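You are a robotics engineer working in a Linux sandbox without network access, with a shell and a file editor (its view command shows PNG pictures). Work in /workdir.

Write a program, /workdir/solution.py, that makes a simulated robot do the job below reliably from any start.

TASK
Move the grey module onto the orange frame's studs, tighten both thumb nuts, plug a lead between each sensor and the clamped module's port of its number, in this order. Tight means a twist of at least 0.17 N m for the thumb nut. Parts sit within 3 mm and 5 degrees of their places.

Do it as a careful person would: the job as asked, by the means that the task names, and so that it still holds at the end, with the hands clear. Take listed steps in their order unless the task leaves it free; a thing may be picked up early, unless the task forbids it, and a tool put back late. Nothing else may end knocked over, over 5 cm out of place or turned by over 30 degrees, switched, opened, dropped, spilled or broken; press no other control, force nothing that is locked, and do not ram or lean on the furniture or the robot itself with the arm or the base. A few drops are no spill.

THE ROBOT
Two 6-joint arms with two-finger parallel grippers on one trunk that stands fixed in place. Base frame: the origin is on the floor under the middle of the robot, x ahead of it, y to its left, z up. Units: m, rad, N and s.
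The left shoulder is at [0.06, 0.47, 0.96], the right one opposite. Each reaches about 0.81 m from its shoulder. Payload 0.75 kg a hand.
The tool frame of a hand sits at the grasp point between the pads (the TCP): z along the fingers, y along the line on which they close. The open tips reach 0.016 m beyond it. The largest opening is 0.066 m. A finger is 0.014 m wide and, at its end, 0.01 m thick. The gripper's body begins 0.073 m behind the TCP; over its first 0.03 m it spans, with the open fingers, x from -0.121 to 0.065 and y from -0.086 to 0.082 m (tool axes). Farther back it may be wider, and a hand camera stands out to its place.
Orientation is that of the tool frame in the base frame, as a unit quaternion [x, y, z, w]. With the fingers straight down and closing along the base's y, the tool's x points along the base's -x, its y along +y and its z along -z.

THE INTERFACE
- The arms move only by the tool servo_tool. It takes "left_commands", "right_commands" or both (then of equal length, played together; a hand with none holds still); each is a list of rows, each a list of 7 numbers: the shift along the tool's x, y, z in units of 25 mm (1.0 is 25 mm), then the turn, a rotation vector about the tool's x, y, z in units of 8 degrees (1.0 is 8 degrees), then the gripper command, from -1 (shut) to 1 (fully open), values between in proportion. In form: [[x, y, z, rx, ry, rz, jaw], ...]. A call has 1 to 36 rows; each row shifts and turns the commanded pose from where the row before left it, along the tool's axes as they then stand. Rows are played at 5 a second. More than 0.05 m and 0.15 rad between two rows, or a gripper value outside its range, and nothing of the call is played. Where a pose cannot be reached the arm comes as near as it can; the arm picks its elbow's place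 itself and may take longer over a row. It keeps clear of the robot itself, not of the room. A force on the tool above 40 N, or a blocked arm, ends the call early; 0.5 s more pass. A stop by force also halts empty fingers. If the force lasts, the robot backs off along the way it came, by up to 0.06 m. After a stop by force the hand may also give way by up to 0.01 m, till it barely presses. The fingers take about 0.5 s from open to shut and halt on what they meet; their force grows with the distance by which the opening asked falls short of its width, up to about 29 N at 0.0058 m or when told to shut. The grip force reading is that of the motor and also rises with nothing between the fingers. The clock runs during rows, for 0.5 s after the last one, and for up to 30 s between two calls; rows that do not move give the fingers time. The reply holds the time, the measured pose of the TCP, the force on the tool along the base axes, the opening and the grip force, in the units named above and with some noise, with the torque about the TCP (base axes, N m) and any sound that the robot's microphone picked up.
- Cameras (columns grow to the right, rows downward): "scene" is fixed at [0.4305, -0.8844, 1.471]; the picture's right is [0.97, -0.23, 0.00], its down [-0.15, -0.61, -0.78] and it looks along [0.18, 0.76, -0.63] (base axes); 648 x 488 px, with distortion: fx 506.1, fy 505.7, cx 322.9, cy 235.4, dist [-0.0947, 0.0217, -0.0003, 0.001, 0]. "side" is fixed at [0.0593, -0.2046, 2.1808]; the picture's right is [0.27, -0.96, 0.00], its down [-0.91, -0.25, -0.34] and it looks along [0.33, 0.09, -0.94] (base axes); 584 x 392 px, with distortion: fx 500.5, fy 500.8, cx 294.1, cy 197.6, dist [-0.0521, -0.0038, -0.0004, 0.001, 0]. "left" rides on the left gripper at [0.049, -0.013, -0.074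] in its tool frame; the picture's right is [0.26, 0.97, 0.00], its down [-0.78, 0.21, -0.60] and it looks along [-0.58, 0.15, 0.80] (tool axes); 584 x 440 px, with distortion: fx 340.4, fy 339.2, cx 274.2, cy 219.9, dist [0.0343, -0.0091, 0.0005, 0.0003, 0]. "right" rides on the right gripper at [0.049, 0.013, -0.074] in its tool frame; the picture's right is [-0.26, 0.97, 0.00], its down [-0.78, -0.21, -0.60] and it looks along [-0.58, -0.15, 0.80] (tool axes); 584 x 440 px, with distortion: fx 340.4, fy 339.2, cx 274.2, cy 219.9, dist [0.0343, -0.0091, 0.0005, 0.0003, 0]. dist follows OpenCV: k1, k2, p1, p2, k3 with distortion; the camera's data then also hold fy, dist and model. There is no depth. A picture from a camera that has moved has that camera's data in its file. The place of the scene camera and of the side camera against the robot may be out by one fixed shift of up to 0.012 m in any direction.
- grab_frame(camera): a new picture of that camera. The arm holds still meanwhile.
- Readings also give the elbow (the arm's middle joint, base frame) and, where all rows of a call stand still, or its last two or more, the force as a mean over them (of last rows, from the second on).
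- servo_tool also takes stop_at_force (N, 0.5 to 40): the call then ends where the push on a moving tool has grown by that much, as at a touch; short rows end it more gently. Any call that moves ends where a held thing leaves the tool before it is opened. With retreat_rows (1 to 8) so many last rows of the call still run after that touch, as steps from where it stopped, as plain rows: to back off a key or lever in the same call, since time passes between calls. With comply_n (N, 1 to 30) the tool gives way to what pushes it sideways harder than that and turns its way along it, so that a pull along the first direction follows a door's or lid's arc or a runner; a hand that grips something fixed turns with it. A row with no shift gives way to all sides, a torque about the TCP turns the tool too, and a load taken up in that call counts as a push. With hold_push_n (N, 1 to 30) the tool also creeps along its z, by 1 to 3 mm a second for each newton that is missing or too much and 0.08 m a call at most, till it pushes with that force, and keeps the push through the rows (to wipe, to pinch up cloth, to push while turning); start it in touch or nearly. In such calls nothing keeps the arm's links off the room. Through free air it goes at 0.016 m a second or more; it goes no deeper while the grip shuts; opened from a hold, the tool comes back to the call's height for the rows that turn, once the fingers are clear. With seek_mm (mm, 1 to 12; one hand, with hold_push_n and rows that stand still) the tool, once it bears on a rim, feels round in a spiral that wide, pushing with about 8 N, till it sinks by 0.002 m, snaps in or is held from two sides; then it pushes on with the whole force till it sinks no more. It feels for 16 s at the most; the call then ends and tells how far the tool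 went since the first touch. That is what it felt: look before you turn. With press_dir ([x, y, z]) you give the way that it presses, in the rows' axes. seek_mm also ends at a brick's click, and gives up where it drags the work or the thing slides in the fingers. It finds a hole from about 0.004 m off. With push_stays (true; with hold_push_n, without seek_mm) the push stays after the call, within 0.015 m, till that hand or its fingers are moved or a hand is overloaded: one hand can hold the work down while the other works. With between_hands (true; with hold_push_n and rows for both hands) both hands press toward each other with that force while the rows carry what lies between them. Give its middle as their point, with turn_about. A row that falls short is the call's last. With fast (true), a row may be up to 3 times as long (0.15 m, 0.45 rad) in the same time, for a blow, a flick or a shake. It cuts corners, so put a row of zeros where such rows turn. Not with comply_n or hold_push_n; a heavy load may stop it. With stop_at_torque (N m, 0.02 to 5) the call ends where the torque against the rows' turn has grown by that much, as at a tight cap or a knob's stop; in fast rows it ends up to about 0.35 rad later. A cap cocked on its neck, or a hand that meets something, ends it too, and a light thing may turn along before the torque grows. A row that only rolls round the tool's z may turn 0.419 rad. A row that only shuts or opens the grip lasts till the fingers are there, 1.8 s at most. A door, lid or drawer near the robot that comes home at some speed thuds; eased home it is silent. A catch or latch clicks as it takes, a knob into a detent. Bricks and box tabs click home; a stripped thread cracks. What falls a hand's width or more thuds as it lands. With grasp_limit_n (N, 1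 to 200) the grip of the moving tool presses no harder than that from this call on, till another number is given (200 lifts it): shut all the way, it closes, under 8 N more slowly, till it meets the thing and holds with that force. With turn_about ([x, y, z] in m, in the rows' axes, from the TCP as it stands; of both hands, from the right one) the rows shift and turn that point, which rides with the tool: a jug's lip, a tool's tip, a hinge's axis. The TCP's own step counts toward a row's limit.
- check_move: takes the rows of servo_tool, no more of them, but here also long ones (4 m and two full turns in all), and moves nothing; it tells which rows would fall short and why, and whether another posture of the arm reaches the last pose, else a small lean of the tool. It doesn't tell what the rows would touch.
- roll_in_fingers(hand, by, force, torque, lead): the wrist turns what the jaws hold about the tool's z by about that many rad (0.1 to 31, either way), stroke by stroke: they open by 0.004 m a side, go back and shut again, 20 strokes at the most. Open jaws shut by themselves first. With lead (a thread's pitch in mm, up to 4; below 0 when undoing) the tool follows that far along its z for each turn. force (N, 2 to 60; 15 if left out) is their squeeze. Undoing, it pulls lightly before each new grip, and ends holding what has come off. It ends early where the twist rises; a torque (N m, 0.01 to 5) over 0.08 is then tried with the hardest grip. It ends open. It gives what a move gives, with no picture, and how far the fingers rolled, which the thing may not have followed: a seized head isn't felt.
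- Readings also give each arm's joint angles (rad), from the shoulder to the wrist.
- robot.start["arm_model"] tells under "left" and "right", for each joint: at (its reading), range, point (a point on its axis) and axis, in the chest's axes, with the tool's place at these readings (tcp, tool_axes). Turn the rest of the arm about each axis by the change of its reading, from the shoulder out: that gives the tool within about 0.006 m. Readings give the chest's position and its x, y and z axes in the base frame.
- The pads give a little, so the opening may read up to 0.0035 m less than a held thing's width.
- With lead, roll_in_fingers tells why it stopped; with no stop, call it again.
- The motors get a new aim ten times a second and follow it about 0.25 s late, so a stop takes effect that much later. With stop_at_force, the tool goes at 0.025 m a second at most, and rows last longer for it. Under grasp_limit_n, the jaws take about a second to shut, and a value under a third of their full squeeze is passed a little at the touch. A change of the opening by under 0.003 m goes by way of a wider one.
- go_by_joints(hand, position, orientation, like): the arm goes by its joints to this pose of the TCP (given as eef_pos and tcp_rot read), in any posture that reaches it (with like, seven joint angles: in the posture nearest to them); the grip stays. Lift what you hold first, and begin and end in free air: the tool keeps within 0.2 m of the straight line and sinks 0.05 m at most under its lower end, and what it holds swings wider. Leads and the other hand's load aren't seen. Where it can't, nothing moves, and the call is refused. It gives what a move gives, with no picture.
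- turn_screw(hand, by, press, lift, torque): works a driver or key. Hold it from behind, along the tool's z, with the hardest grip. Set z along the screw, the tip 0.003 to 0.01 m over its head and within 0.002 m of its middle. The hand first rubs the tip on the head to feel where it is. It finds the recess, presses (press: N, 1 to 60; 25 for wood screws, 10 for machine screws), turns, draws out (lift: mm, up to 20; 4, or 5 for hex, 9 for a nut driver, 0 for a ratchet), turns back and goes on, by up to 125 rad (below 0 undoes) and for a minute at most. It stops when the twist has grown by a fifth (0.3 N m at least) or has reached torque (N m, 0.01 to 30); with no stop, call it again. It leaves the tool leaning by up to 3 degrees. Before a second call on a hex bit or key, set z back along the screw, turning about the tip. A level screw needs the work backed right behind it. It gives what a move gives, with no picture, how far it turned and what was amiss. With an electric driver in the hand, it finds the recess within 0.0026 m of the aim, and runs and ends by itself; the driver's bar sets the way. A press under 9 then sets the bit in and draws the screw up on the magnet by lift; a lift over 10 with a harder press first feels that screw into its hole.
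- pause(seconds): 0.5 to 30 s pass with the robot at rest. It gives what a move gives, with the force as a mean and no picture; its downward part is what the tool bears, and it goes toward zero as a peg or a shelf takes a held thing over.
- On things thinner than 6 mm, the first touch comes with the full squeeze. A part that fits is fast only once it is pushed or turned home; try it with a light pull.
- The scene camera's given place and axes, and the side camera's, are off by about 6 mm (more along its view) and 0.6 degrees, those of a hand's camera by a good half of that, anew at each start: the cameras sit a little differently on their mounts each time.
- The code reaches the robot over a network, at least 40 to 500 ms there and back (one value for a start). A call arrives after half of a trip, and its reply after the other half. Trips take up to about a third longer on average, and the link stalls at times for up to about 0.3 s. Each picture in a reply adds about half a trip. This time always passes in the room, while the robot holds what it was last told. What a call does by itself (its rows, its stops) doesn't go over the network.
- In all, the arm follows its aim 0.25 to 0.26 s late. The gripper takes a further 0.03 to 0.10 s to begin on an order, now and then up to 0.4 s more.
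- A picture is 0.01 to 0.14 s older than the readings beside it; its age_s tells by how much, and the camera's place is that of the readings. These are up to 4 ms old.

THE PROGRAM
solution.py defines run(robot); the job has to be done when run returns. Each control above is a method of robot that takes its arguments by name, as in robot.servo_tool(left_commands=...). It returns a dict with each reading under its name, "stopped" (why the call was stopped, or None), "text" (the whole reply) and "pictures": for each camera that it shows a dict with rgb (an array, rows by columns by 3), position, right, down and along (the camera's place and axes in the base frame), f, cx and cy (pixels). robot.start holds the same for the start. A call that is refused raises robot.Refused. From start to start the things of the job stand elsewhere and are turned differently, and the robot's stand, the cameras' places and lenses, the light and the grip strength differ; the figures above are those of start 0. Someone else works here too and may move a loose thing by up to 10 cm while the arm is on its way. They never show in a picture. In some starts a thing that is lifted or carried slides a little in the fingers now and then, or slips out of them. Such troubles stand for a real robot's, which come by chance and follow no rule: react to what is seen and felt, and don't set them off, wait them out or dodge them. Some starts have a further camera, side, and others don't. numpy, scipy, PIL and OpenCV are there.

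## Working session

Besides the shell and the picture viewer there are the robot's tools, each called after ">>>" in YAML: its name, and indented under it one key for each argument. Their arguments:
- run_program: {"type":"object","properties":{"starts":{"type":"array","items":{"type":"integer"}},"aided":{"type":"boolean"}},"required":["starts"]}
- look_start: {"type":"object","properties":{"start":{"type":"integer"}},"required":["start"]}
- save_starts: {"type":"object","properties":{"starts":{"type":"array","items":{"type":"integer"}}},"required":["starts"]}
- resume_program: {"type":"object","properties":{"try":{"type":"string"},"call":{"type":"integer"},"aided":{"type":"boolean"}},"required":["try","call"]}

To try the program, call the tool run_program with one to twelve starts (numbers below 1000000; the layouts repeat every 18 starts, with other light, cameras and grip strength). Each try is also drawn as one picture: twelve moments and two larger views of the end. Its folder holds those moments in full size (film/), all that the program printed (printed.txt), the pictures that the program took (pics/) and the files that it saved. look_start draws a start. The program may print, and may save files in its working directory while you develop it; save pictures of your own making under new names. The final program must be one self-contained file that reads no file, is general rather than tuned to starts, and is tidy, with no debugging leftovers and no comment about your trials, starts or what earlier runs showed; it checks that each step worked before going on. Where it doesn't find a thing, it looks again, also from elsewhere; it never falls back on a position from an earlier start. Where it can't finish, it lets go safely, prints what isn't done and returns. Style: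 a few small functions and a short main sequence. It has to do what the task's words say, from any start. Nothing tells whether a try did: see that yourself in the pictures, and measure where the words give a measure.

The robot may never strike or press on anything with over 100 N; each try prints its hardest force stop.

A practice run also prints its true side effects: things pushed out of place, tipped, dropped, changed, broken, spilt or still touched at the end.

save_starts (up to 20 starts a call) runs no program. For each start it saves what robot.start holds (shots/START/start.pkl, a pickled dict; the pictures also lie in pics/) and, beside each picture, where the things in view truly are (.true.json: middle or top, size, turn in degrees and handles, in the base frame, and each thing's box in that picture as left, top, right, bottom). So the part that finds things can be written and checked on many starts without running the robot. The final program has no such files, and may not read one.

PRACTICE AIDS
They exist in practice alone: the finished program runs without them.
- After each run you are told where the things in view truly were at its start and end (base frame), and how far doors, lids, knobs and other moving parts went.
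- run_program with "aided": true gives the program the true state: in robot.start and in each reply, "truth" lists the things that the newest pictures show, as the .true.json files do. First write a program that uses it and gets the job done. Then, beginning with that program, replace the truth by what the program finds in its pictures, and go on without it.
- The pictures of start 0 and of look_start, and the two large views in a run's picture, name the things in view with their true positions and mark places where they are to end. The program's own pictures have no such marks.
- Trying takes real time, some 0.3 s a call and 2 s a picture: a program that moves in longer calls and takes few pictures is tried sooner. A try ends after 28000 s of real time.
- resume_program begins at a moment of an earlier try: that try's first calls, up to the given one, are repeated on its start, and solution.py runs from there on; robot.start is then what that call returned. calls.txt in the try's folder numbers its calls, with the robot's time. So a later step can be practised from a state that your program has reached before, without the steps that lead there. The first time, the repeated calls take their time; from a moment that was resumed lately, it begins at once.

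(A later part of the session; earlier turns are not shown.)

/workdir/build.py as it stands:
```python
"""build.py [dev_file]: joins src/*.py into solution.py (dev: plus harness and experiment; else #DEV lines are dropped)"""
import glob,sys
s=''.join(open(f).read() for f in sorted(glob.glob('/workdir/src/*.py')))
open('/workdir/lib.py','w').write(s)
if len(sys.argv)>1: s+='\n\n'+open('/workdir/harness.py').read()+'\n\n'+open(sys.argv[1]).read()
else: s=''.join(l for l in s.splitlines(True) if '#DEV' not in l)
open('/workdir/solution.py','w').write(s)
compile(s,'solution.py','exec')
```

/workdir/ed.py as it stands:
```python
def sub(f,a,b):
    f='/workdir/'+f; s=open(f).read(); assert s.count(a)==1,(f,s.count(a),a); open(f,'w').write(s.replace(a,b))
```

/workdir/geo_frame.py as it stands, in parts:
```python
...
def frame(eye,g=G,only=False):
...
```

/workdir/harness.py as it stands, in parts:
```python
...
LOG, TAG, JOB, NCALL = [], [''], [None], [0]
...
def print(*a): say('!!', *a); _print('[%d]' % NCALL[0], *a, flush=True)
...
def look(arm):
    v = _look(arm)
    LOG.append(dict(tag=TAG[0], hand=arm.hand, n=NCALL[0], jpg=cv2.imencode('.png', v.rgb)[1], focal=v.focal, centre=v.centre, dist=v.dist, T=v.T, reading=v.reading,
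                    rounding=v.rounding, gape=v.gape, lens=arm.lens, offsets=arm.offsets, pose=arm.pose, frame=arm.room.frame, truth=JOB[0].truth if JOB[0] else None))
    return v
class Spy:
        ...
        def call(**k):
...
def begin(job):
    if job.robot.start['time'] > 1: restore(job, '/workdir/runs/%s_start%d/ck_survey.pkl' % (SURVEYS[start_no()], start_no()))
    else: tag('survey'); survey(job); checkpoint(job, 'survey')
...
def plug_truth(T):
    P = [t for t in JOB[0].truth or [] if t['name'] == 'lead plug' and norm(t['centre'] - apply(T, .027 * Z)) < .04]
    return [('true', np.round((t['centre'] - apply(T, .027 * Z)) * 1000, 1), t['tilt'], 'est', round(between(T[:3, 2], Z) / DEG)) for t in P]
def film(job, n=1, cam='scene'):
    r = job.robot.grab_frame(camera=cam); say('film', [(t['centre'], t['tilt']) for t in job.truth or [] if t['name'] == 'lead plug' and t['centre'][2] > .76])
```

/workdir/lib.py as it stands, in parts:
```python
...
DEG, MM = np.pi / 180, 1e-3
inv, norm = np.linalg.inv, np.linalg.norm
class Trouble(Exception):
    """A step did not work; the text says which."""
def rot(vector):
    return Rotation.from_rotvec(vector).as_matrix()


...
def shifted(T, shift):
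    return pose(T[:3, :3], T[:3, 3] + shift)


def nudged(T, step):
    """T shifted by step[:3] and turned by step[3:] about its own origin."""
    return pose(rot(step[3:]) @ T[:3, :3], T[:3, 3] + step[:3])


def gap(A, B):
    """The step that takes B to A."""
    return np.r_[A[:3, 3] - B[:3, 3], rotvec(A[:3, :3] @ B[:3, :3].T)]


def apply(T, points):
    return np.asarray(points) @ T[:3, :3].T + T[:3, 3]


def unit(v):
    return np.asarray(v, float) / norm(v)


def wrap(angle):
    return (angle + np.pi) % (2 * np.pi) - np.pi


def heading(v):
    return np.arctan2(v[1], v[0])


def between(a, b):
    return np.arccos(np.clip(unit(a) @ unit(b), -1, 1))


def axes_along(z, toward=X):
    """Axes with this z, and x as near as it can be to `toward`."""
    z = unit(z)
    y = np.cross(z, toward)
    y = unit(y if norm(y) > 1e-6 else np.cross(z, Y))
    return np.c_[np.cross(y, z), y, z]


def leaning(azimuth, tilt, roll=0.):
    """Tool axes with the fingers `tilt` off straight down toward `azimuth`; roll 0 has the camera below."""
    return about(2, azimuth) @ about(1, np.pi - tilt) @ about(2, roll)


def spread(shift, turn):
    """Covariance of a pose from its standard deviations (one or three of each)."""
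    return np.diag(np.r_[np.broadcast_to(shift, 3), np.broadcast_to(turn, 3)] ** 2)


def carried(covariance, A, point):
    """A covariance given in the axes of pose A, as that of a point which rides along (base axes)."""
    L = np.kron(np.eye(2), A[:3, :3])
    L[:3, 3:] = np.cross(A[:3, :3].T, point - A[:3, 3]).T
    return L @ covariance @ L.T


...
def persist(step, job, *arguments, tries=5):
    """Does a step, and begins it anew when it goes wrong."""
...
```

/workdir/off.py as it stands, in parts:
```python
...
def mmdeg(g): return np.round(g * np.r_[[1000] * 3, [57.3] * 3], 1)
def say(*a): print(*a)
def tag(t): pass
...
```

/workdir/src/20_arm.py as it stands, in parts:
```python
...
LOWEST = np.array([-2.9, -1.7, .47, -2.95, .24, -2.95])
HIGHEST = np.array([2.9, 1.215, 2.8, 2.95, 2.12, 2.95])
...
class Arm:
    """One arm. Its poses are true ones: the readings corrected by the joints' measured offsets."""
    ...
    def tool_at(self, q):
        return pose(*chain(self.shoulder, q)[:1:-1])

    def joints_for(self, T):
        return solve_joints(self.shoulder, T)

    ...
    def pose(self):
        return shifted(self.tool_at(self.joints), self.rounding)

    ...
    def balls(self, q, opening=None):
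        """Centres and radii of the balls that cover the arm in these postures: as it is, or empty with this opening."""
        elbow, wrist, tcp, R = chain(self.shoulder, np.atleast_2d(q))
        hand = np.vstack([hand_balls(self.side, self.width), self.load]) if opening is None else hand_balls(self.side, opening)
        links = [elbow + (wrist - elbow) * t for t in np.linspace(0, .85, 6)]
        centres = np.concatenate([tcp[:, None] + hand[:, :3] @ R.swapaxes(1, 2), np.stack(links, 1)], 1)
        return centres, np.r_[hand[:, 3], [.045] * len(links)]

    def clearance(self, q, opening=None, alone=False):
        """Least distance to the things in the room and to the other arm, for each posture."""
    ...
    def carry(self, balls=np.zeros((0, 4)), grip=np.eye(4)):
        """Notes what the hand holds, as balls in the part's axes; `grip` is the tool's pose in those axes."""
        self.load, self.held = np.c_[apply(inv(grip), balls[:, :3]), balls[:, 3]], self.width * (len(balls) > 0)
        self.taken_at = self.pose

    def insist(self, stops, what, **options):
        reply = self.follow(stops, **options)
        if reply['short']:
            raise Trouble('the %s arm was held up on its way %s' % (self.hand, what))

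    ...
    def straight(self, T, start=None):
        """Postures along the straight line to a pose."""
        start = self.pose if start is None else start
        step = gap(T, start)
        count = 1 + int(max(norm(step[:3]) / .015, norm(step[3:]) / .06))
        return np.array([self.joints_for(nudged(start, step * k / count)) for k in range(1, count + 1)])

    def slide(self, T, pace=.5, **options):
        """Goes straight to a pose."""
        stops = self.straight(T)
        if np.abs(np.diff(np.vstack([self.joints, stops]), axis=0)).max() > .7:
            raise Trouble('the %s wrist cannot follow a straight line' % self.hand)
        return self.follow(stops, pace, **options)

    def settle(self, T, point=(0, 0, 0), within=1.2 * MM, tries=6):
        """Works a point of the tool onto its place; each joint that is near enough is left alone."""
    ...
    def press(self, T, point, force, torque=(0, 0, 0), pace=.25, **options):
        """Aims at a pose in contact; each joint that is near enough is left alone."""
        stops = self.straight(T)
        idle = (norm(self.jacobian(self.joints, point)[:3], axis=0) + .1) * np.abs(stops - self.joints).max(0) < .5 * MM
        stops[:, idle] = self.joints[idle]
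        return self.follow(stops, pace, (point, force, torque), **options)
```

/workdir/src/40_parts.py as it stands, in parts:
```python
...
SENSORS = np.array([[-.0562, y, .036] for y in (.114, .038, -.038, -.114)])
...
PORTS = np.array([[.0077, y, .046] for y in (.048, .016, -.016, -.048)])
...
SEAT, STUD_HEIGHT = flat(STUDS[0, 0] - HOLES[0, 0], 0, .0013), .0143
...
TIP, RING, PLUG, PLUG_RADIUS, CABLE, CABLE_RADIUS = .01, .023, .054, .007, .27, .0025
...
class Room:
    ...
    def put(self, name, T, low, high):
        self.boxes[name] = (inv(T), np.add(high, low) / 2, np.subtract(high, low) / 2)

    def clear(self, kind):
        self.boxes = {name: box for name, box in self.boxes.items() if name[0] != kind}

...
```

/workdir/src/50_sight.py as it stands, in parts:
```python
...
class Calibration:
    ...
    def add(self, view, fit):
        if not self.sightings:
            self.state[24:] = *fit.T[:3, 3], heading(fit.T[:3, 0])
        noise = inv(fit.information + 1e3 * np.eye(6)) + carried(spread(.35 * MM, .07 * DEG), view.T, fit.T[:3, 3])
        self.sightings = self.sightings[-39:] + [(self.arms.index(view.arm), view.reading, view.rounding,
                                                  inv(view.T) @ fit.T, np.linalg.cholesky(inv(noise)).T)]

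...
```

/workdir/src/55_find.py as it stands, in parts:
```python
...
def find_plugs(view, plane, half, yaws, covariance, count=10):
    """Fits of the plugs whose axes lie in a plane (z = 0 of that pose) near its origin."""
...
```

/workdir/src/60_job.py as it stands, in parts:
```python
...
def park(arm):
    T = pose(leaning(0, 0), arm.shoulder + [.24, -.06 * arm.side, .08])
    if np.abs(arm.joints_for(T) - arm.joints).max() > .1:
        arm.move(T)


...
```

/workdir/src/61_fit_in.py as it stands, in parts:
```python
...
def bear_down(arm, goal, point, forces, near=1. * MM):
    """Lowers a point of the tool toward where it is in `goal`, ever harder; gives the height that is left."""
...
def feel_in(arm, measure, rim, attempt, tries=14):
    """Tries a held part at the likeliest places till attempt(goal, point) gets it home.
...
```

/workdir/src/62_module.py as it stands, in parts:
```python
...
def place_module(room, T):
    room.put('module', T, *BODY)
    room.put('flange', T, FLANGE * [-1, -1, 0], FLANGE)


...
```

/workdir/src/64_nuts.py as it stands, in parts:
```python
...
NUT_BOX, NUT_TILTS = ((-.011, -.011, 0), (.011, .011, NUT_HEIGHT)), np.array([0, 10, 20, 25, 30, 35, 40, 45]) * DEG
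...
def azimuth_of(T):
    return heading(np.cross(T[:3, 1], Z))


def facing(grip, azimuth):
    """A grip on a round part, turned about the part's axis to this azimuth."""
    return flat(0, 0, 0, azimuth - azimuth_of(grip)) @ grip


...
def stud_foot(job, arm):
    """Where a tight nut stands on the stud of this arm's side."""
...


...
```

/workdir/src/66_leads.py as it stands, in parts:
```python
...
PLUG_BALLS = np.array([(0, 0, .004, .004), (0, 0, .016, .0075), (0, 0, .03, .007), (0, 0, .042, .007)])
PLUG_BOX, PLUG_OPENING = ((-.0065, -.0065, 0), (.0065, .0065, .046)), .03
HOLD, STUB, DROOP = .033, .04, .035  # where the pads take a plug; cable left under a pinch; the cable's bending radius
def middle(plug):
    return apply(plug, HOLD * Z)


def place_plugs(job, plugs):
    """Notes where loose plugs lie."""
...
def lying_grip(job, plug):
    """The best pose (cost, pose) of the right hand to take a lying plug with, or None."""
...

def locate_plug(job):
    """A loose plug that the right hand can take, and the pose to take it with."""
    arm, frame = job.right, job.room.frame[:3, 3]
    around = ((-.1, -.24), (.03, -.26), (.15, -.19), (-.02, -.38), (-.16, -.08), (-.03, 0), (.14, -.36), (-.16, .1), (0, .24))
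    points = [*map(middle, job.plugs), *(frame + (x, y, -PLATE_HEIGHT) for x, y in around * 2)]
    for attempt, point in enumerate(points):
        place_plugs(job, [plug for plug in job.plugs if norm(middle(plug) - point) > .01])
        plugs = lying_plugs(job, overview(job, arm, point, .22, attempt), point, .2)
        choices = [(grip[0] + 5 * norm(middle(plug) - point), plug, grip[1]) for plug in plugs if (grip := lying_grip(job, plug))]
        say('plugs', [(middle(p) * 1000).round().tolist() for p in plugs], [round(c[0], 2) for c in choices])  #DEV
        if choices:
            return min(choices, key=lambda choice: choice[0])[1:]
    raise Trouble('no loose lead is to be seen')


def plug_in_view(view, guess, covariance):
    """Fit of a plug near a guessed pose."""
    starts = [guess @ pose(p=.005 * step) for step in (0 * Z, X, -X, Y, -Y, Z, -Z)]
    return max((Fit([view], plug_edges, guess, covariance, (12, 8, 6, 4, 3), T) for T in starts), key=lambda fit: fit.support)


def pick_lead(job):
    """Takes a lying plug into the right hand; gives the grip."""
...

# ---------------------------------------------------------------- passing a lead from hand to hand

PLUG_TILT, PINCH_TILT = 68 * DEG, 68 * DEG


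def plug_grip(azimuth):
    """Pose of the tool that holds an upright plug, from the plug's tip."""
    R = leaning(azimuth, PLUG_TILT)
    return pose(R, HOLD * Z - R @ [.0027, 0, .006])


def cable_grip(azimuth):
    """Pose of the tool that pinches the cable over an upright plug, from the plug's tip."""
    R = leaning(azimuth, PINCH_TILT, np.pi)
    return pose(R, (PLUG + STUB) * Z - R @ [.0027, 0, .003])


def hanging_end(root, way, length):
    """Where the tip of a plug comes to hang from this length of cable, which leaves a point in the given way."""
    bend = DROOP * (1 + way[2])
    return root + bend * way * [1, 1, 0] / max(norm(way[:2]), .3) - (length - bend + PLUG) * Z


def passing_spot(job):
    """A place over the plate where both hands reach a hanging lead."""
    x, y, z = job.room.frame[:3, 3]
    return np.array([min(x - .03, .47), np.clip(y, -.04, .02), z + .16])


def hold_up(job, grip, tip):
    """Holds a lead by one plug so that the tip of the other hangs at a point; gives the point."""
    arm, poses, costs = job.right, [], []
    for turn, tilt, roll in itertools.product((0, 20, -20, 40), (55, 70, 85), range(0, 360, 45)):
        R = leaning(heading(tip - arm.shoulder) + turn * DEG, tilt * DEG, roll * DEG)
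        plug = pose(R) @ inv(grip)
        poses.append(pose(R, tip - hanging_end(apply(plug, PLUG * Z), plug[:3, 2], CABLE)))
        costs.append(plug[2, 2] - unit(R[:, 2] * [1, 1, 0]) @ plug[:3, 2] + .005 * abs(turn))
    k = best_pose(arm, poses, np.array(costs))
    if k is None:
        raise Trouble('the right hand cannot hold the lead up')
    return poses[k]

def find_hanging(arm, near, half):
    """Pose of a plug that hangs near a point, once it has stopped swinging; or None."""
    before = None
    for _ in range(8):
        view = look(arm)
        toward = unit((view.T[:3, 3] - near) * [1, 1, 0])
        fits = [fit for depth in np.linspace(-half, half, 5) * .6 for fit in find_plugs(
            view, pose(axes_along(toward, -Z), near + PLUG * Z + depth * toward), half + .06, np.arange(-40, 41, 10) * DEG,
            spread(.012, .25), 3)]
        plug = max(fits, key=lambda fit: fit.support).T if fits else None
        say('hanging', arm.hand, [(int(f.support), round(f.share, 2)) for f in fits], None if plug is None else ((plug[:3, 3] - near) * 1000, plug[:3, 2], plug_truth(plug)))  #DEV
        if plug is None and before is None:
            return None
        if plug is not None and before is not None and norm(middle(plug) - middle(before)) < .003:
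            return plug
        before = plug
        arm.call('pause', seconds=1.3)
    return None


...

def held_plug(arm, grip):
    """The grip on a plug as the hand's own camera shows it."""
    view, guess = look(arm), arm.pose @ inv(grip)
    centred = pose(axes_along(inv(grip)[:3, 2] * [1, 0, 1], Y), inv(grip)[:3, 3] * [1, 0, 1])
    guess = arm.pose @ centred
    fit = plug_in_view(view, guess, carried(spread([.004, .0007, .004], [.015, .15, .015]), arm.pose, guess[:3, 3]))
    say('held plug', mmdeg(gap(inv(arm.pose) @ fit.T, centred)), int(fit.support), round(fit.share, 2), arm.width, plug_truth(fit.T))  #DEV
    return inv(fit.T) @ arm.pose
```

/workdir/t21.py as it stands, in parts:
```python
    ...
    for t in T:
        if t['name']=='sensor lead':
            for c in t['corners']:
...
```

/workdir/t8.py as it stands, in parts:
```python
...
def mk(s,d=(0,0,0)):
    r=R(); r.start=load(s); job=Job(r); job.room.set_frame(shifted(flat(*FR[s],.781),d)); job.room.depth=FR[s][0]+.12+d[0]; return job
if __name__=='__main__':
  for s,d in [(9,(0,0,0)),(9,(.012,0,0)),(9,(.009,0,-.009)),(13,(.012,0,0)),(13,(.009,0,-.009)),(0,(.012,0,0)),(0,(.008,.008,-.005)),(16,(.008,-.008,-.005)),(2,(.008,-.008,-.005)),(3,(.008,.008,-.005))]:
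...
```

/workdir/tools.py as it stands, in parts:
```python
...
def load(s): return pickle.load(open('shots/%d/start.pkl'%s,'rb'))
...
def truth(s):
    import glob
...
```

```bash
cd /workdir && python3 - <<'E'
s=open('src/66_leads.py').read()
a=s.index("# ---------------------------------------------------------------- passing a lead")
s=s[:a]+'''# ---------------------------------------------------------------- passing a lead from hand to hand

PLUG_TILT, CATCH_OPENING = 68 * DEG, .05


def plug_grip(azimuth):
    """Pose of the tool that holds an upright plug, from the plug's tip."""
    R = leaning(azimuth, PLUG_TILT)
    return pose(R, HOLD * Z - R @ [.0027, 0, .006])


def cable_grip(azimuth):
    """Pose of the tool that pinches the cable over an upright plug, from the plug's tip."""
    R = leaning(azimuth, PLUG_TILT, np.pi)
    return pose(R, (PLUG + STUB) * Z - R @ [.0027, 0, .003])


def level(v):
    return unit(v * [1, 1, 0])


def hanging_end(root, way, length):
    """Where the tip of a plug comes to hang from this length of cable, which leaves a point in the given way."""
    bend = DROOP * (1 + way[2])
    return root + bend * way * [1, 1, 0] / max(norm(way[:2]), .3) - (length - bend + PLUG) * Z


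def best_course(arm, courses, costs=0., opening=None, margin=.012, alone=False):
    """Of several courses (poses joined by straight lines), the one that the arm follows with most room."""
    scores = []
    for course in courses:
        qs = np.vstack([arm.joints_for(course[0]), *(arm.straight(b, a) for a, b in zip(course, course[1:]))])
        slack, turn = arm.slack(qs).min(), np.abs(np.diff(qs, axis=0)).max(initial=0)
        free = arm.clearance(qs[::-2], opening, alone).min() if slack > 0 and turn < .5 else -1
        scores.append(6 * max(.25 - slack, 0) + turn + 60 * max(margin - free, 0) if free > 0 else np.inf)
    k = np.argmin(np.add(scores, costs))
    say('course', arm.hand, k, np.round(np.add(scores, costs), 1) if len(scores) < 16 else round(scores[k], 2))  #DEV
    if not np.isfinite(scores[k]):
        raise Trouble('the %s arm finds no posture for the lead' % arm.hand)
    return courses[k]


def passing_spot(job):
    """A place over the plate where both hands reach a hanging lead."""
    x, y, z = job.room.frame[:3, 3]
    return np.array([min(x - .03, .47), np.clip(y, -.04, .02), z + .16])


def hold_up(job, grip):
    """Lifts a lead by the plug in the right hand till the other one hangs at the passing spot.

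    Gives the pose in which the hand can let go once the left one has the cable."""
    arm, tip, courses, costs = job.right, passing_spot(job), [], []
    beside = tip + (PLUG + STUB + .01) * Z + .1 * level(arm.shoulder - tip)
    for turn, tilt, roll in itertools.product((0, 25, -25), (45, 60, 75), (0, 50, -50, 130, -130, 180)):
        R = leaning(heading(tip - arm.shoulder) + turn * DEG, tilt * DEG, roll * DEG)
        root, way = R @ apply(inv(grip), PLUG * Z), R @ grip[2, :3]
        courses.append([pose(R, tip - hanging_end(root, way, CABLE)), pose(R, beside - root)])
        costs.append(way[2] - level(R[:, 2]) @ way + .005 * abs(turn))
    high, low = best_course(arm, courses, costs)
    lifted = np.clip(arm.joints_for(shifted(arm.pose, .25 * Z)), LOWEST + arm.offsets + .15, HIGHEST + arm.offsets - .02)
    arm.insist([*arm.straight(arm.tool_at(lifted)), np.r_[lifted[0], arm.joints_for(high)[1:]], arm.joints_for(high)],
               'with a lead', pace=.5)
    return low


def find_hanging(arm, near, half):
    """Pose of a plug that hangs near a point, once it has stopped swinging."""
    seen = []
    for _ in range(8):
        view = look(arm)
        toward = level(view.T[:3, 3] - near)
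        planes = [pose(axes_along(toward, -Z), near + PLUG * Z + depth * toward) for depth in np.linspace(-half, half, 5) * .7]
        fits = [fit for plane in planes for fit in find_plugs(view, plane, half + .06, np.arange(-40, 41, 10) * DEG, spread(.012, .25), 3)]
        seen.append(max(fits, key=lambda fit: fit.support).T if fits else None)
        say('hanging', arm.hand, [(int(f.support), round(f.share, 2)) for f in fits], seen[-1] is not None and ((seen[-1][:3, 3] - near) * 1000, seen[-1][:3, 2], plug_truth(seen[-1])))  #DEV
        missed = sum(plug is None for plug in seen[-2:])
        if missed == 2:
            break
        if len(seen) > 1 and not missed and norm(middle(seen[-1]) - middle(seen[-2])) < .004:
            return seen[-1]
        arm.call('pause', seconds=1.3)
    raise Trouble('the %s camera does not see the plug hang still' % arm.hand)


def approaches(grips, tip, drop):
    """For each grip on a hanging plug, the poses from which to look at it, and the grip's own."""
    return [[shifted(G, tip - back * level(G[:3, 2]) - drop * Z) for back in (.1, .06)] + [shifted(G, tip)] for G in grips]


def catch(arm, course, near, lean):
    """Shuts a hand on a hanging plug, or on its cable, along a course laid out for a plug with its tip at `near`.

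    The hand takes on that share of the plug's lean. Gives the grip."""
    plug = pose(p=near)
    arm.grip(CATCH_OPENING)
    for go, T, half in ((arm.move, course[0], .05), (arm.slide, course[1], .015)):
        go(shifted(T, plug[:3, 3] - near))
        plug = find_hanging(arm, plug[:3, 3], half)
    boot = pose(rot(np.cross(Z, plug[:3, 2]) * lean), apply(plug, PLUG * Z))
    T = boot @ shifted(course[2], -near - PLUG * Z)
    arm.slide(shifted(T, -.04 * level(T[:3, 2])))
    arm.slide(T)
    arm.settle(T, within=2 * MM, tries=3)
    look(arm)  #DEV
    arm.grip(0., grasp_limit_n=200)
    say('caught', arm.hand, arm.width)  #DEV
    return inv(boot @ pose(p=-PLUG * Z)) @ arm.pose


def escort_spots(job, port):
    """Where the tip of the second plug dangles while the first goes into a port, and where it is then taken."""
    return port + (-.06, .1, .08), port + (-.11, .03, .075)


def pinch_cable(job, port):
    """The left hand takes the cable just over the plug that hangs at the passing spot; gives the grip."""
    arm, tip = job.left, passing_spot(job)
    grips = [cable_grip(heading(tip - arm.shoulder) + turn * DEG) for turn in range(-50, 51, 10)]
    courses = [course + [shifted(G, spot) for spot in (tip + .13 * Z, *escort_spots(job, port))]
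               for G, course in zip(grips, approaches(grips, tip, .03))]
    costs = [.8 * abs(wrap(azimuth_of(G) + 1.1)) for G in grips]
    grip = catch(arm, best_course(arm, courses, costs, CATCH_OPENING, alone=True), tip, .5)
    if not .0012 < arm.width < .007:
        raise Trouble('the left hand missed the cable')
    arm.carry(np.array([[0, 0, PLUG + STUB, CABLE_RADIUS]]), grip)
    return grip


def take_hanging(job, tip):
    """The right hand takes the plug that hangs from the left one; gives the grip."""
    arm = job.right
    grips = [plug_grip(heading(tip - arm.shoulder) + turn * DEG) for turn in range(-50, 51, 10)]
    costs = [.8 * abs(wrap(azimuth_of(G) - azimuth_of(job.left.pose) - np.pi)) for G in grips]
    grip = catch(arm, best_course(arm, approaches(grips, tip, 0), costs, CATCH_OPENING), tip, 1.)
    if abs(arm.width - 2 * PLUG_RADIUS) > .003:
        raise Trouble('the right hand missed the hanging plug')
    grip = held_plug(arm, grip)
    arm.carry(PLUG_BALLS, grip)
    return grip


def held_plug(arm, grip):
    """The grip on a plug as the hand's own camera shows it."""
    held = inv(grip)
    centred = pose(axes_along(held[:3, 2] * [1, 0, 1], Y), middle(held) * [1, 0, 1]) @ pose(p=-HOLD * Z)
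    view, guess = look(arm), arm.pose @ centred
    fit = plug_in_view(view, guess, carried(spread([.004, .0007, .004], [.015, .15, .015]), arm.pose, guess[:3, 3]))
    say('held plug', mmdeg(gap(inv(arm.pose) @ fit.T, centred)), int(fit.support), round(fit.share, 2), arm.width, plug_truth(fit.T))  #DEV
    return inv(fit.T) @ arm.pose


# ---------------------------------------------------------------- plugging in


def way_in(job, grip, socket):
    """Poses of the right hand that take a held plug from where it is to its home in a socket."""
    arm, home = job.right, socket - TIP * Z
    azimuths = heading(socket - arm.shoulder) + np.arange(-60, 61, 5) * DEG
    courses = [[arm.pose] + [shifted(facing(grip, a), home + lift * Z) for lift in (.075, 0)] for a in azimuths]
    load, arm.load = arm.load, arm.load[:0]
    try:
        return best_course(arm, courses, .3 * np.abs(wrap(azimuths - azimuth_of(arm.pose))), PLUG_OPENING, alone=True)
    finally:
        arm.load = load


def plug_in(job, grips, socket):
    """Pushes the plug in the right hand, which is over a socket, home."""
    arm, azimuth = job.right, azimuth_of(job.right.pose)

    def measure():
        grips.append(facing(held_plug(arm, grips[-1]), azimuth))
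        return shifted(grips[-1], socket - TIP * Z), inv(grips[-1])[:3, 3]

    def attempt(goal, point):
        look(arm)  #DEV
        if bear_down(arm, goal, point, (0, 2, 5), 6 * MM) > 7.5 * MM:
            return False
        for force in (8, 12, 16, 20):
            reply = arm.press(goal, point, -force * Z)
            say('push', force, (apply(arm.pose, point) - apply(goal, point)) * 1000, arm.force)  #DEV
            if 'click' in reply['text']:
                break
        look(arm)  #DEV
        return True

    arm.slide(shifted(facing(grips[-1], azimuth), socket + .012 * Z))
    feel_in(arm, measure, TIP, attempt)
    arm.press(arm.pose, (0, 0, 0), 0 * Z)
    arm.grip(PLUG_OPENING)
    arm.slide(shifted(arm.pose, .02 * Z - .035 * level(arm.pose[:3, 2])))
    job.room.put(('plug', *socket), pose(p=socket - TIP * Z), *PLUG_BOX)


def fit_lead(job, port, sensor):
    left, right = job.arms
    tag('pick')  #DEV
    release = hold_up(job, pick_lead(job))
    tag('pinch'); film(job)  #DEV
    pinch = pinch_cable(job, port)
    tag('swap'); film(job)  #DEV
    right.slide(shifted(release, apply(left.pose, inv(pinch)[:3, 3]) - passing_spot(job)))
    left.slide(shifted(left.pose, .13 * Z))
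    film(job)  #DEV
    right.grip(CATCH_OPENING)
    right.slide(shifted(right.pose, -.05 * level(right.pose[:3, 2])))
    right.call('pause', seconds=5)
    tag('first'); film(job)  #DEV
    root = apply(left.pose @ inv(pinch), (PLUG + STUB) * Z)
    grip = take_hanging(job, hanging_end(root, unit(Z + .2 * level(left.pose[:3, 2])), CABLE - STUB))
    film(job)  #DEV
    beside, ready = (pose(left.pose[:3, :3], spot + (left.pose[:3, :3] @ inv(pinch)[:3, :3]) @ pinch[:3, 3]) for spot in escort_spots(job, port))
    above = way_in(job, grip, port)[1]
    for share in (1 / 3, 1 / 2, 1):
        for arm, T in ((left, beside), (right, above)):
            arm.slide(nudged(arm.pose, gap(T, arm.pose) * share))
    tag('port'); film(job)  #DEV
    plug_in(job, [grip], port)
    film(job)  #DEV
    right.slide(shifted(right.pose, .06 * Z - .09 * level(right.pose[:3, 2])))
    left.slide(ready)
    tag('second'); film(job)  #DEV
    grip = take_hanging(job, apply(left.pose, inv(pinch)[:3, 3]))
    film(job)  #DEV
    left.grip(CATCH_OPENING)
    left.slide(shifted(left.pose, .02 * Z - .08 * level(left.pose[:3, 2])))
    park(left)
    right.slide(way_in(job, grip, sensor)[1])
    tag('sensor'); film(job)  #DEV
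    plug_in(job, [grip], sensor)
    right.slide(shifted(right.pose, .1 * Z - .03 * level(right.pose[:3, 2])))
    film(job)  #DEV
'''
open('src/66_leads.py','w').write(s)
E
cat > mock.py <<'E'
"""kinematic dry run of the lead flow with ideal perception"""
from t8 import *
import off, sys
G=off.__dict__; TAG=['']; REC={}; VERB=len(sys.argv)>2
G['tag']=lambda t: TAG.__setitem__(0,t); G['film']=lambda j:0; G['say']=lambda *a: VERB and print('   ',*a); G['look']=lambda a:None; G['plug_truth']=lambda T:0
def play(self,aims,**o):
    for aim in aims:
        self.aim=aim
    if self.opening: self.width=self.opening
    elif self.width>.02: self.width=.003 if self.hand=='left' else .0133
    return dict(short=False,stopped=None,text='click')
def follow(self,stops,pace=1.,push=None,**o):
    path=[self.joints]
    for q in stops: path+=list(np.linspace(path[-1],q,2+int(np.abs(q-path[-1]).max()/.05))[1:])
    path=np.array(path); r=REC.setdefault((TAG[0],self.hand),[9,9,9]); load,self.load=self.load,self.load[:0]
    others,sizes=self.other.balls(self.other.joints); c,rad=self.balls(path)
    r[0]=min(r[0],self.slack(path).min()); r[1]=min(r[1],self.clearance(path,alone=True).min()); r[2]=min(r[2],(norm(c[:,:,None]-others[0],axis=-1)-rad[:,None]-sizes).min()); self.load=load
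    self.reading=path[-1]; self.rounding=0*Z
    return dict(short=False,stopped=None,text='click')
Arm.play=play; Arm.follow=follow; Arm.call=lambda *a,**k:None
G['find_hanging']=lambda arm,near,half: pose(p=near); G['held_plug']=lambda arm,grip: grip
def layout(s):
    job=mk(s,(.005,0,0)); place_module(job.room,job.room.frame@SEAT)
    for a in job.arms: job.room.put(('stud',a.hand),pose(p=stud_foot(job,a)),*NUT_BOX); park(a)
    T=truth(s); P=[]
    for t in T:
        if t['name']=='sensor lead':
            Q=[]
            for p in sorted((np.array(p['centre']) for p in T if p['name']=='lead plug'),key=lambda p:min(norm(p-c) for c in t['corners'] if c[2]>.7455))[:2]:
                c=min(t['corners'],key=lambda c:norm(p-c)); a=unit((c-p)*[1,1,0]); Q.append(pose(axes_along(a,Z),p-.027*a+[.005,0,-.001]))
            P.append(Q)
    return job,sorted(P,key=lambda q:q[0][0,3])
class F: share=1; support=99
def piv(view,guess,cov): f=F(); f.T=guess; return f
G['plug_in_view']=piv
if __name__=='__main__':
  for s in eval(sys.argv[1]):
    job,P=layout(s)
    for n,k in enumerate((0,2,1,3)):
        REC.clear()
        def loc(job):
            place_plugs(job,P[n]); c=[(g[0],p,g[1]) for p in P[n] if (g:=lying_grip(job,p))]
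            if not c: raise Trouble('no grip')
            return min(c,key=lambda c:c[0])[1:]
        G['locate_plug']=loc
        try: fit_lead(job,apply(job.room.frame@SEAT,PORTS[n]),apply(job.room.frame,SENSORS[k])); err=''
        except Trouble as e:
            err='FAIL %s %s'%(TAG[0],e)
            for a in job.arms: a.carry(); a.grip(.04); a.reading=a.joints_for(pose(leaning(0,0),a.shoulder+[.24,-.06*a.side,.08]))
        print('%2d'%s,n+1,' '.join('%s/%s(%.2f %d %d)'%(t,h[0],r[0],r[1]*1000,min(r[2]*1000,99)) for (t,h),r in REC.items() if VERB or r[0]<.06 or (r[1]<.006 and t!='pick') or r[2]<.015),err)
E
time python3 mock.py '[4]' v
```

```text
    plug seen [0. 0. 0. 0. 0. 0.] 99 1 tilt 0
    course right 48 0.39
    course left 9 [2.2 2.2 2.3 2.6 inf inf inf 3.4 2.  1.9 2. ]
    caught left 0.003
    course right 2 [inf inf 0.6 0.8 2.1 inf 2.4 1.3 1.3 1.4 1.6]
    caught right 0.0133
    course right 6 0.09
    push 8 [ 0. -0.  0.] [-0.4 -0.1 -0.1]
    peck [0. 0.] at [ 0. -0.  0.] True
    course right 8 [inf inf inf inf inf inf inf 1.6 1.5 1.6 1.7]
    caught right 0.0133
    course right 18 0.38
    push 8 [ 0.21 -0.06 -0.1 ] [-0.4 -0.1 -0.1]
    peck [0. 0.] at [ 0.21 -0.06 -0.1 ] True
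 4 1 pick/r(0.21 4 99) pinch/l(0.49 159 99) swap/r(0.21 240 -4) swap/l(0.32 159 -1) first/r(0.38 86 9) first/l(0.32 129 6) port/r(0.30 11 30) port/l(0.45 129 -1) second/r(0.40 68 -1) second/l(0.62 147 4) sensor/r(0.29 6 99) 
    plug seen [0. 0. 0. 0. 0. 0.] 99 1 tilt 0
    course right 53 0.26
    course left 9 [2.2 2.2 2.3 2.6 inf inf inf 3.2 2.  1.9 2. ]
    caught left 0.003
    course right 2 [inf inf 0.6 0.8 2.1 inf 2.4 1.3 1.3 1.4 1.6]
    caught right 0.0133
    course right 6 0.76
    push 8 [-0.16  0.21 -0.14] [-0.4 -0.1 -0.1]
    peck [0. 0.] at [-0.16  0.21 -0.14] True
    course right 8 [inf inf inf inf inf inf inf 1.6 1.4 1.6 1.7]
    caught right 0.0133
    course right 19 0.37
    push 8 [-0. -0.  0.] [-0.4 -0.1 -0.1]
    peck [0. 0.] at [-0. -0.  0.] True
 4 2 pick/r(0.23 2 99) pinch/l(0.49 143 78) swap/r(0.23 197 -6) swap/l(0.32 148 0) first/r(0.41 56 9) first/l(0.32 99 3) port/r(0.37 0 27) port/l(0.49 99 -5) second/r(0.43 18 -5) second/l(0.62 131 3) sensor/r(0.46 6 99) 
    plug seen [0. 0. 0. 0. 0. 0.] 99 1 tilt 0
    course right 53 0.26
    course left 9 [2.2 2.2 2.3 2.7 inf inf inf 3.  2.  1.9 2. ]
    caught left 0.003
    course right 2 [inf inf 0.6 0.8 2.1 inf 2.4 1.3 1.3 1.4 1.6]
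    caught right 0.0133
    course right 11 2.28
    push 8 [-0.  0. -0.] [-0.4 -0.1 -0.1]
    peck [0. 0.] at [-0.  0. -0.] True
    course right 8 [inf inf inf inf inf inf inf 1.7 1.4 1.5 1.7]
    caught right 0.0133
    course right 17 0.72
    push 8 [0. 0. 0.] [-0.4 -0.1 -0.1]
    peck [0. 0.] at [0. 0. 0.] True
 4 3 pick/r(0.23 2 99) pinch/l(0.49 142 78) swap/r(0.23 195 -6) swap/l(0.32 142 0) first/r(0.04 54 3) first/l(0.32 96 -1) port/r(-0.00 2 57) port/l(0.52 96 43) second/r(0.05 42 14) second/l(0.58 135 3) sensor/r(0.36 -3 99) 
    plug seen [0. 0. 0. 0. 0. 0.] 99 1 tilt 27
    course right 30 0.46
    course left 9 [2.2 2.2 2.3 3.  inf inf inf 2.8 2.  1.9 1.9]
    caught left 0.003
    course right 2 [inf inf 0.6 0.8 2.1 inf 2.4 1.3 1.3 1.4 1.6]
    caught right 0.0133
    course right 8 0.79
    push 8 [0. 0. 0.] [-0.4 -0.1 -0.1]
    peck [0. 0.] at [0. 0. 0.] True
    course right 8 [inf inf inf inf inf inf inf 1.8 1.4 1.5 1.6]
    caught right 0.0133
    course right 20 0.05
    push 8 [-0. -0.  0.] [-0.4 -0.1 -0.1]
    peck [0. 0.] at [-0. -0.  0.] True
 4 4 pick/r(0.08 2 99) pinch/l(0.49 133 99) swap/r(0.19 204 7) swap/l(0.32 133 10) first/r(0.27 54 -6) first/l(0.32 97 -7) port/r(0.27 0 36) port/l(0.51 97 -1) second/r(0.47 56 -1) second/l(0.51 129 3) sensor/r(0.37 16 99) 
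real	0m10.617s
user	0m10.590s
sys	0m0.204s
```

```bash
cd /workdir && python3 - <<'E'
from ed import sub
sub('mock.py',"    self.reading=path[-1]","""    D=norm(c[:,:,None]-others[0],axis=-1)-rad[:,None]-sizes; k,i,j=np.unravel_index(D.argmin(),D.shape)
    if VERB and len(sys.argv[2])>1:
        T=self.tool_at(path[-1]); f=self.room.frame[:3,3]
        print('      ',TAG[0],self.hand,'to',((T[:3,3]-f)*1000).round(),'az %d tilt %d'%(azimuth_of(T)/DEG,between(T[:3,2],-Z)/DEG),'q',path[-1].round(2),'slack %.2f room %d'%(self.slack(path).min(),self.clearance(path,self.width,True).min()*1000),'' if D.min()>.02 else ('near %d at %d/%d'%(D.min()*1000,k+1,len(path)),(apply(inv(self.tool_at(path[k])),c[k,i])*1000).round(),(apply(inv(self.other.pose),others[0][j])*1000).round()))
    self.reading=path[-1]""")
E
python3 mock.py '[4]' vv | head -64 | sed 's/array//g'
```

```text
        left to [-155.  410.  259.] az 0 tilt 0 q [-0.24 -0.37  2.01  0.    1.5  -0.24] slack 0.37 room 252 
        right to [-155. -410.  259.] az 0 tilt 0 q [ 0.24 -0.37  2.01 -0.    1.5   0.24] slack 0.53 room 150 
       pick right to [-148. -276.   23.] az 100 tilt 0 q [ 0.66  0.23  2.24 -0.    0.67 -1.09] slack 0.43 room 35 
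       pick right to [-148. -277.    8.] az 100 tilt 2 q [ 0.66  0.29  2.22 -0.    0.67 -1.09] slack 0.43 room 20 
       pick right to [-148. -276.    8.] az 100 tilt 0 q [ 0.66  0.27  2.24 -0.    0.62 -1.09] slack 0.38 room 20 
    plug seen [0. 0. 0. 0. 0. 0.] 99 1 tilt 0
       pick right to [-148. -276.  -19.] az 100 tilt 0 q [ 0.66  0.36  2.25 -0.    0.53 -1.09] slack 0.29 room 7 
       pick right to [-148. -276.  -22.] az 100 tilt 0 q [ 0.66  0.37  2.24 -0.    0.53 -1.09] slack 0.29 room 4 
       pick right to [-148. -276.   28.] az 100 tilt 0 q [ 0.66  0.22  2.23 -0.    0.7  -1.09] slack 0.29 room 4 
    course right 48 0.39
       pick right to [-33.  -2. 509.] az 27 tilt 75 q [ 1.11  0.3   0.88 -0.82  0.9   0.78] slack 0.21 room 54 
    course left 9 [2.2 2.2 2.3 2.6 inf inf inf 3.4 2.  1.9 2. ]
       pinch left to [-131.   22.  223.] az 167 tilt 68 q [-1.37  0.33  1.74  1.4   1.04  1.19] slack 0.62 room 178 
       pinch left to [-92.  13. 223.] az 167 tilt 68 q [-1.29  0.38  1.66  1.41  0.97  1.24] slack 0.60 room 171 
       pinch left to [-73.   9. 253.] az 167 tilt 68 q [-1.25  0.37  1.57  1.35  0.96  1.38] slack 0.55 room 171 
       pinch left to [-34.   1. 253.] az 167 tilt 68 q [-1.17  0.44  1.46  1.33  0.9   1.45] slack 0.49 room 159 
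    caught left 0.003
       swap right to [-96. -81. 290.] az 27 tilt 75 q [ 1.17  0.    2.05 -1.75  0.68  2.01] slack 0.21 room 240 ('near -4 at 34/37', ([  7.,  19., -30.]), ([ 12.,  66., -93.]))
       swap left to [-34.   1. 383.] az 167 tilt 68 q [-1.17  0.38  1.11  1.07  1.05  1.9 ] slack 0.32 room 159 ('near -1 at 2/19', ([ 12.,  66., -93.]), ([-10.,  19., -30.]))
       swap right to [-140. -104.  290.] az 27 tilt 75 q [ 1.28 -0.11  2.18 -1.7   0.78  2.01] slack 0.44 room 240 
    course right 2 [inf inf 0.6 0.8 2.1 inf 2.4 1.3 1.3 1.4 1.6]
       first right to [-85. -42. 207.] az 18 tilt 68 q [ 1.22  0.29  1.87 -1.58  0.81  2.03] slack 0.50 room 160 
       first right to [-47. -30. 207.] az 18 tilt 68 q [ 1.15  0.36  1.76 -1.58  0.75  1.97] slack 0.51 room 154 ('near 18 at 3/4', ([ -97.,   10., -125.]), ([-12.,  66., -93.]))
       first right to [-28. -24. 207.] az 18 tilt 68 q [ 1.11  0.4   1.69 -1.57  0.72  1.93] slack 0.48 room 150 ('near 17 at 3/3', ([ -97.,   10., -125.]), ([-10.,  20., -52.]))
       first right to [ 10. -11. 207.] az 18 tilt 68 q [ 1.05  0.49  1.55 -1.53  0.67  1.84] slack 0.43 room 144 ('near 9 at 4/4', ([ -97.,   10., -125.]), ([-10.,  14., -30.]))
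    caught right 0.0133
    course right 6 0.09
       first left to [-28.  50. 328.] az 167 tilt 68 q [-1.12  0.24  1.51  1.22  0.89  1.65] slack 0.32 room 227 ('near 6 at 4/11', ([-10.,  20., -52.]), ([ -97.,   10., -125.]))
       first right to [ 21.   8. 188.] az 18 tilt 68 q [ 1.05  0.58  1.45 -1.53  0.66  1.84] slack 0.42 room 124 ('near 13 at 3/3', ([-97.,  10., -97.]), ([1., 8., 0.]))
       first left to [-22.  99. 274.] az 167 tilt 68 q [-1.05  0.16  1.81  1.42  0.77  1.38] slack 0.52 room 174 ('near 13 at 1/11', ([1., 8., 0.]), ([-97.,  10., -97.]))
       first right to [ 32.  27. 169.] az 19 tilt 68 q [ 1.05  0.68  1.35 -1.52  0.65  1.82] slack 0.41 room 105 
       first left to [-16. 149. 220.] az 167 tilt 68 q [-0.96  0.14  2.05  1.71  0.69  1.06] slack 0.45 room 129 
       first right to [ 44.  46. 150.] az 19 tilt 68 q [ 1.04  0.78  1.22 -1.5   0.65  1.79] slack 0.38 room 86 
       port right to [44. 46. 97.] az 19 tilt 68 q [ 1.04  0.87  1.24 -1.64  0.65  1.96] slack 0.34 room 33 
       port right to [44. 47. 88.] az 19 tilt 67 q [ 1.04  0.89  1.23 -1.64  0.65  1.96] slack 0.32 room 25 
       port right to [44. 46. 85.] az 19 tilt 68 q [ 1.04  0.9   1.24 -1.67  0.65  2.  ] slack 0.32 room 21 
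       port right to [43. 46. 82.] az 19 tilt 67 q [ 1.04  0.9   1.24 -1.67  0.65  2.01] slack 0.31 room 18 
       port right to [43. 47. 79.] az 19 tilt 67 q [ 1.04  0.91  1.23 -1.68  0.65  2.02] slack 0.31 room 15 
       port right to [44. 46. 75.] az 19 tilt 68 q [ 1.04  0.92  1.23 -1.69  0.65  2.03] slack 0.30 room 11 
    push 8 [ 0. -0.  0.] [-0.4 -0.1 -0.1]
    peck [0. 0.] at [ 0. -0.  0.] True
       port right to [44. 46. 75.] az 19 tilt 68 q [ 1.04  0.92  1.23 -1.69  0.65  2.03] slack 0.30 room 11 
       port right to [11. 35. 95.] az 19 tilt 68 q [ 1.09  0.8   1.4  -1.72  0.69  2.1 ] slack 0.30 room 11 
       port right to [-74.   5. 155.] az 19 tilt 68 q [ 1.23  0.51  1.71 -1.65  0.81  2.11] slack 0.42 room 21 
       port left to [-66.  79. 215.] az 167 tilt 68 q [-1.17  0.25  1.91  1.54  0.86  1.12] slack 0.45 room 129 ('near -1 at 7/7', ([-12.,  66., -93.]), ([-12.,  66., -93.]))
    course right 8 [inf inf inf inf inf inf inf 1.6 1.5 1.6 1.7]
       second right to [-65. -27. 160.] az 88 tilt 68 q [ 0.67  0.45  1.81  1.69  0.8  -2.16] slack 0.41 room 96 ('near -1 at 2/140', ([-12.,  66., -93.]), ([-12.,  66., -93.]))
       second right to [-64.  13. 160.] az 88 tilt 68 q [ 0.74  0.51  1.68  1.68  0.74 -2.09] slack 0.50 room 96 
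       second right to [-63.  33. 160.] az 88 tilt 68 q [ 0.77  0.55  1.61  1.66  0.71 -2.05] slack 0.47 room 97 
       second right to [-62.  73. 160.] az 88 tilt 68 q [ 0.83  0.64  1.46  1.61  0.66 -1.94] slack 0.42 room 92 ('near 16 at 6/6', ([-10.,  43., -52.]), ([-10.,  19., -52.]))
    caught right 0.0133
       second left to [-144.   96.  235.] az 167 tilt 68 q [-1.37  0.1   2.04  1.44  1.03  1.12] slack 0.62 room 147 ('near 4 at 1/7', ([ -5.,  33., -13.]), ([-10.,  25., -52.]))
       second left to [-155.  410.  259.] az 0 tilt 0 q [-0.24 -0.37  2.01  0.    1.5  -0.24] slack 0.62 room 195 
    course right 18 0.38
       second right to [-56. 109. 139.] az 89 tilt 68 q [ 0.86  0.78  1.27  1.55  0.65 -1.86] slack 0.40 room 68 
       sensor right to [-56. 109.  86.] az 89 tilt 68 q [ 0.86  0.88  1.28  1.69  0.65 -2.03] slack 0.34 room 25 
       sensor right to [-56. 110.  77.] az 89 tilt 67 q [ 0.86  0.89  1.27  1.69  0.65 -2.03] slack 0.32 room 18 
       sensor right to [-56. 109.  74.] az 89 tilt 68 q [ 0.86  0.9   1.27  1.72  0.65 -2.07] slack 0.31 room 14 
       sensor right to [-56. 109.  71.] az 89 tilt 67 q [ 0.86  0.91  1.27  1.73  0.65 -2.08] slack 0.31 room 12 
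       sensor right to [-56. 109.  68.] az 89 tilt 68 q [ 0.86  0.91  1.27  1.73  0.66 -2.08] slack 0.30 room 9 
       sensor right to [-56. 109.  64.] az 89 tilt 67 q [ 0.86  0.92  1.27  1.74  0.66 -2.1 ] slack 0.29 room 6 
    push 8 [ 0.21 -0.06 -0.1 ] [-0.4 -0.1 -0.1]
    peck [0. 0.] at [ 0.21 -0.06 -0.1 ] True
       sensor right to [-56. 109.  64.] az 89 tilt 67 q [ 0.86  0.92  1.27  1.74  0.66 -2.1 ] slack 0.29 room 6 Traceback (most recent call last):
  File "/workdir/mock.py", line 50, in <module>
    try: fit_lead(job,apply(job.room.frame@SEAT,PORTS[n]),apply(job.room.frame,SENSORS[k])); err=''
         ~~~~~~~~^^^^^^^^^^^^^^^^^^^^^^^^^^^^^^^^^^^^^^^^^^^^^^^^^^^^^^^^^^^^^^^^^^^^^^^^^^
  File "<string>", line 1720, in fit_lead
  File "<string>", line 332, in slide
  File "/workdir/mock.py", line 21, in follow
    print('      ',TAG[0],self.hand,'to',((T[:3,3]-f)*1000).round(),'az %d tilt %d'%(azimuth_of(T)/DEG,between(T[:3,2],-Z)/DEG),'q',path[-1].round(2),'slack %.2f room %d'%(self.slack(path).min(),self.clearance(path,self.width,True).min()*1000),'' if D.min()>.02 else ('near %d at %d/%d'%(D.min()*1000,k+1,len(path)),(apply(inv(self.tool_at(path[k])),c[k,i])*1000).round(),(apply(inv(self.other.pose),others[0][j])*1000).round()))
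    ~~~~~^^^^^^^^^^^^^^^^^^^^^^^^^^^^^^^^^^^^^^^^^^^^^^^^^^^^^^^^^^^^^^^^^^^^^^^^^^^^^^^^^^^^^^^^^^^^^^^^^^^^^^^^^^^^^^^^^^^^^^^^^^^^^^^^^^^^^^^^^^^^^^^^^^^^^^^^^^^^^^^^^^^^^^^^^^^^^^^^^^^^^^^^^^^^^^^^^^^^^^^^^^^^^^^^^^^^^^^^^^^^^^^^^^^^^^^^^^^^^^^^^^^^^^^^^^^^^^^^^^^^^^^^^^^^^^^^^^^^^^^^^^^^^^^^^^^^^^^^^^^^^^^^^^^^^^^^^^^^^^^^^^^^^^^^^^^^^^^^^^^^^^^^^^^^^^^^^^^^^^^^^^^^^^^^^^^^^^^^^^^^^^^^^^^^^^^^^^^^^^^^^^^^^^^^^^^^^^^^^^^^
BrokenPipeError: [Errno 32] Broken pipe
```

```bash
cd /workdir && python3 - <<'E'
from ed import sub
f='src/66_leads.py'
sub(f,"costs = [.8 * abs(wrap(azimuth_of(G) + 1.1)) for G in grips]","costs = [2 * between(level(G[:3, 2]), -Y) for G in grips]")
sub(f,'''def take_hanging(job, tip):
    """The right hand takes the plug that hangs from the left one; gives the grip."""
    arm = job.right
    grips = [plug_grip(heading(tip - arm.shoulder) + turn * DEG) for turn in range(-50, 51, 10)]
    costs = [.8 * abs(wrap(azimuth_of(G) - azimuth_of(job.left.pose) - np.pi)) for G in grips]
    grip = catch(arm, best_course(arm, approaches(grips, tip, 0), costs, CATCH_OPENING), tip, 1.)
''','''def take_hanging(job, tip, socket):
    """The right hand takes the plug that hangs from the left one, in a posture that suits the socket; gives the grip."""
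    arm, azimuth = job.right, azimuth_of(way_in(job, plug_grip(0), socket, [])[0])
    grips = [plug_grip(azimuth + turn * DEG) for turn in range(-30, 31, 10)]
    courses = [course + [shifted(plug_grip(azimuth), tip)] for course in approaches(grips, tip, 0)]
    costs = [.5 * between(level(G[:3, 2]), -level(job.left.pose[:3, 2])) for G in grips]
    grip = catch(arm, best_course(arm, courses, costs, CATCH_OPENING), tip, 1.)
''')
sub(f,'''def way_in(job, grip, socket):
    """Poses of the right hand that take a held plug from where it is to its home in a socket."""''','''def way_in(job, grip, socket, start):
    """Poses of the right hand that take a plug over a socket and home, after those given."""''')
sub(f,'''    courses = [[arm.pose] + [shifted(facing(grip, a), home + lift * Z) for lift in (.075, 0)] for a in azimuths]
    load, arm.load = arm.load, arm.load[:0]
    try:
        return best_course(arm, courses, .3 * np.abs(wrap(azimuths - azimuth_of(arm.pose))), PLUG_OPENING, alone=True)
    finally:
        arm.load = load
''','''    courses = [start + [shifted(facing(grip, a), home + lift * Z) for lift in (.075, 0)] for a in azimuths]
    return best_course(arm, courses, .3 * np.abs(azimuths - azimuths.mean()), PLUG_OPENING, .02, alone=True)[-2:]
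''')
sub(f,"CABLE - STUB))\n","CABLE - STUB), port)\n")
sub(f,"way_in(job, grip, port)[1]","way_in(job, grip, port, [right.pose])[0]")
sub(f,"way_in(job, grip, sensor)[1]","way_in(job, grip, sensor, [right.pose])[0]")
sub(f,"inv(pinch)[:3, 3]))\n    film(job)  #DEV\n    left.grip","inv(pinch)[:3, 3]), sensor)\n    film(job)  #DEV\n    left.grip")
sub('mock.py',"(azimuth_of(T)/DEG,","(heading(T[:3,2])/DEG,")
sub('mock.py',"        print('%2d'%s,n+1,","        print('%2d'%s,n+1,AZ[-2:],")
sub('mock.py',"if __name__","AZ=[]; _pi=G['plug_in']\ndef pi(job,g,s): AZ.append(round(azimuth_of(job.right.pose)/DEG)); _pi(job,g,s)\nG['plug_in']=pi\nif __name__")
E
time python3 mock.py '[4,9,0,2,3,5,8,11]' 2>&1 | cut -c1-220
```

```text
 4 1 [24, 35] second/l(0.62 124 8) 
 4 2 [93, 27] second/l(0.62 80 8) 
 4 3 [86, 21] second/l(0.61 68 9) 
 4 4 [84, 81]  
 9 1 [24, 33] second/l(0.50 124 8) 
 9 2 [62, 25] second/l(0.46 81 8) 
 9 3 [65, 19] pick/r(0.05 2 99) second/l(0.41 68 6) 
 9 4 [73, 14] second/l(0.36 65 7) 
 0 1 [16, 26] second/l(0.49 124 5) 
 0 2 [64, 21] second/l(0.44 81 4) 
 0 3 [72, 21] second/l(0.38 68 4) 
 0 4 [79, 10] second/l(0.31 65 4) 
 2 1 [29, 38] second/l(0.62 124 9) 
 2 2 [72, 31] second/l(0.62 81 8) 
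 2 3 [75, 20] pick/r(0.04 2 99) second/l(0.60 68 8) 
 2 4 [83, 71]  
 3 1 [15, 31] second/l(0.41 124 7) 
 3 2 [88, 10] second/l(0.37 81 7) 
 3 3 [85, 21] pick/r(0.04 2 99) second/l(0.34 68 4) 
 3 4 [21, 88]  FAIL second the right arm finds no posture for the lead
 5 1 [30, 42] second/l(0.49 124 8) 
 5 2 [93, 18] second/l(0.44 81 9) 
 5 3 [86, 23] second/l(0.39 68 8) 
 5 4 [88, 2] second/l(0.35 65 8) 
 8 1 [24, 36] second/l(0.41 124 8) 
 8 2 [92, 10] second/l(0.36 81 9) 
 8 3 [84, 21] second/l(0.33 68 8) 
 8 4 [21, 87]  FAIL second the right arm finds no posture for the lead
11 1 [32, 42] second/l(0.62 124 9) 
11 2 [76, 35] second/l(0.62 81 9) 
11 3 [84, 19] second/l(0.62 68 8) 
11 4 [87, 75]  
real	1m12.752s
user	1m10.592s
sys	0m1.158s
```

```bash
cd /workdir && python3 - <<'E'
from ed import sub
f='src/66_leads.py'
sub(f,"    left.grip(CATCH_OPENING)\n","    left.grip(PLUG_OPENING)\n")
E
cat > e13.py <<'E'
def experiment(job):
    begin(job); tag('module'); persist(mount_module, job)
    for n, k in enumerate((0, 2)):
        fit_lead(job, apply(job.room.frame @ SEAT, PORTS[n]), apply(job.room.frame, SENSORS[k]))
E
python3 build.py e13.py
```

```text
(no output)
```

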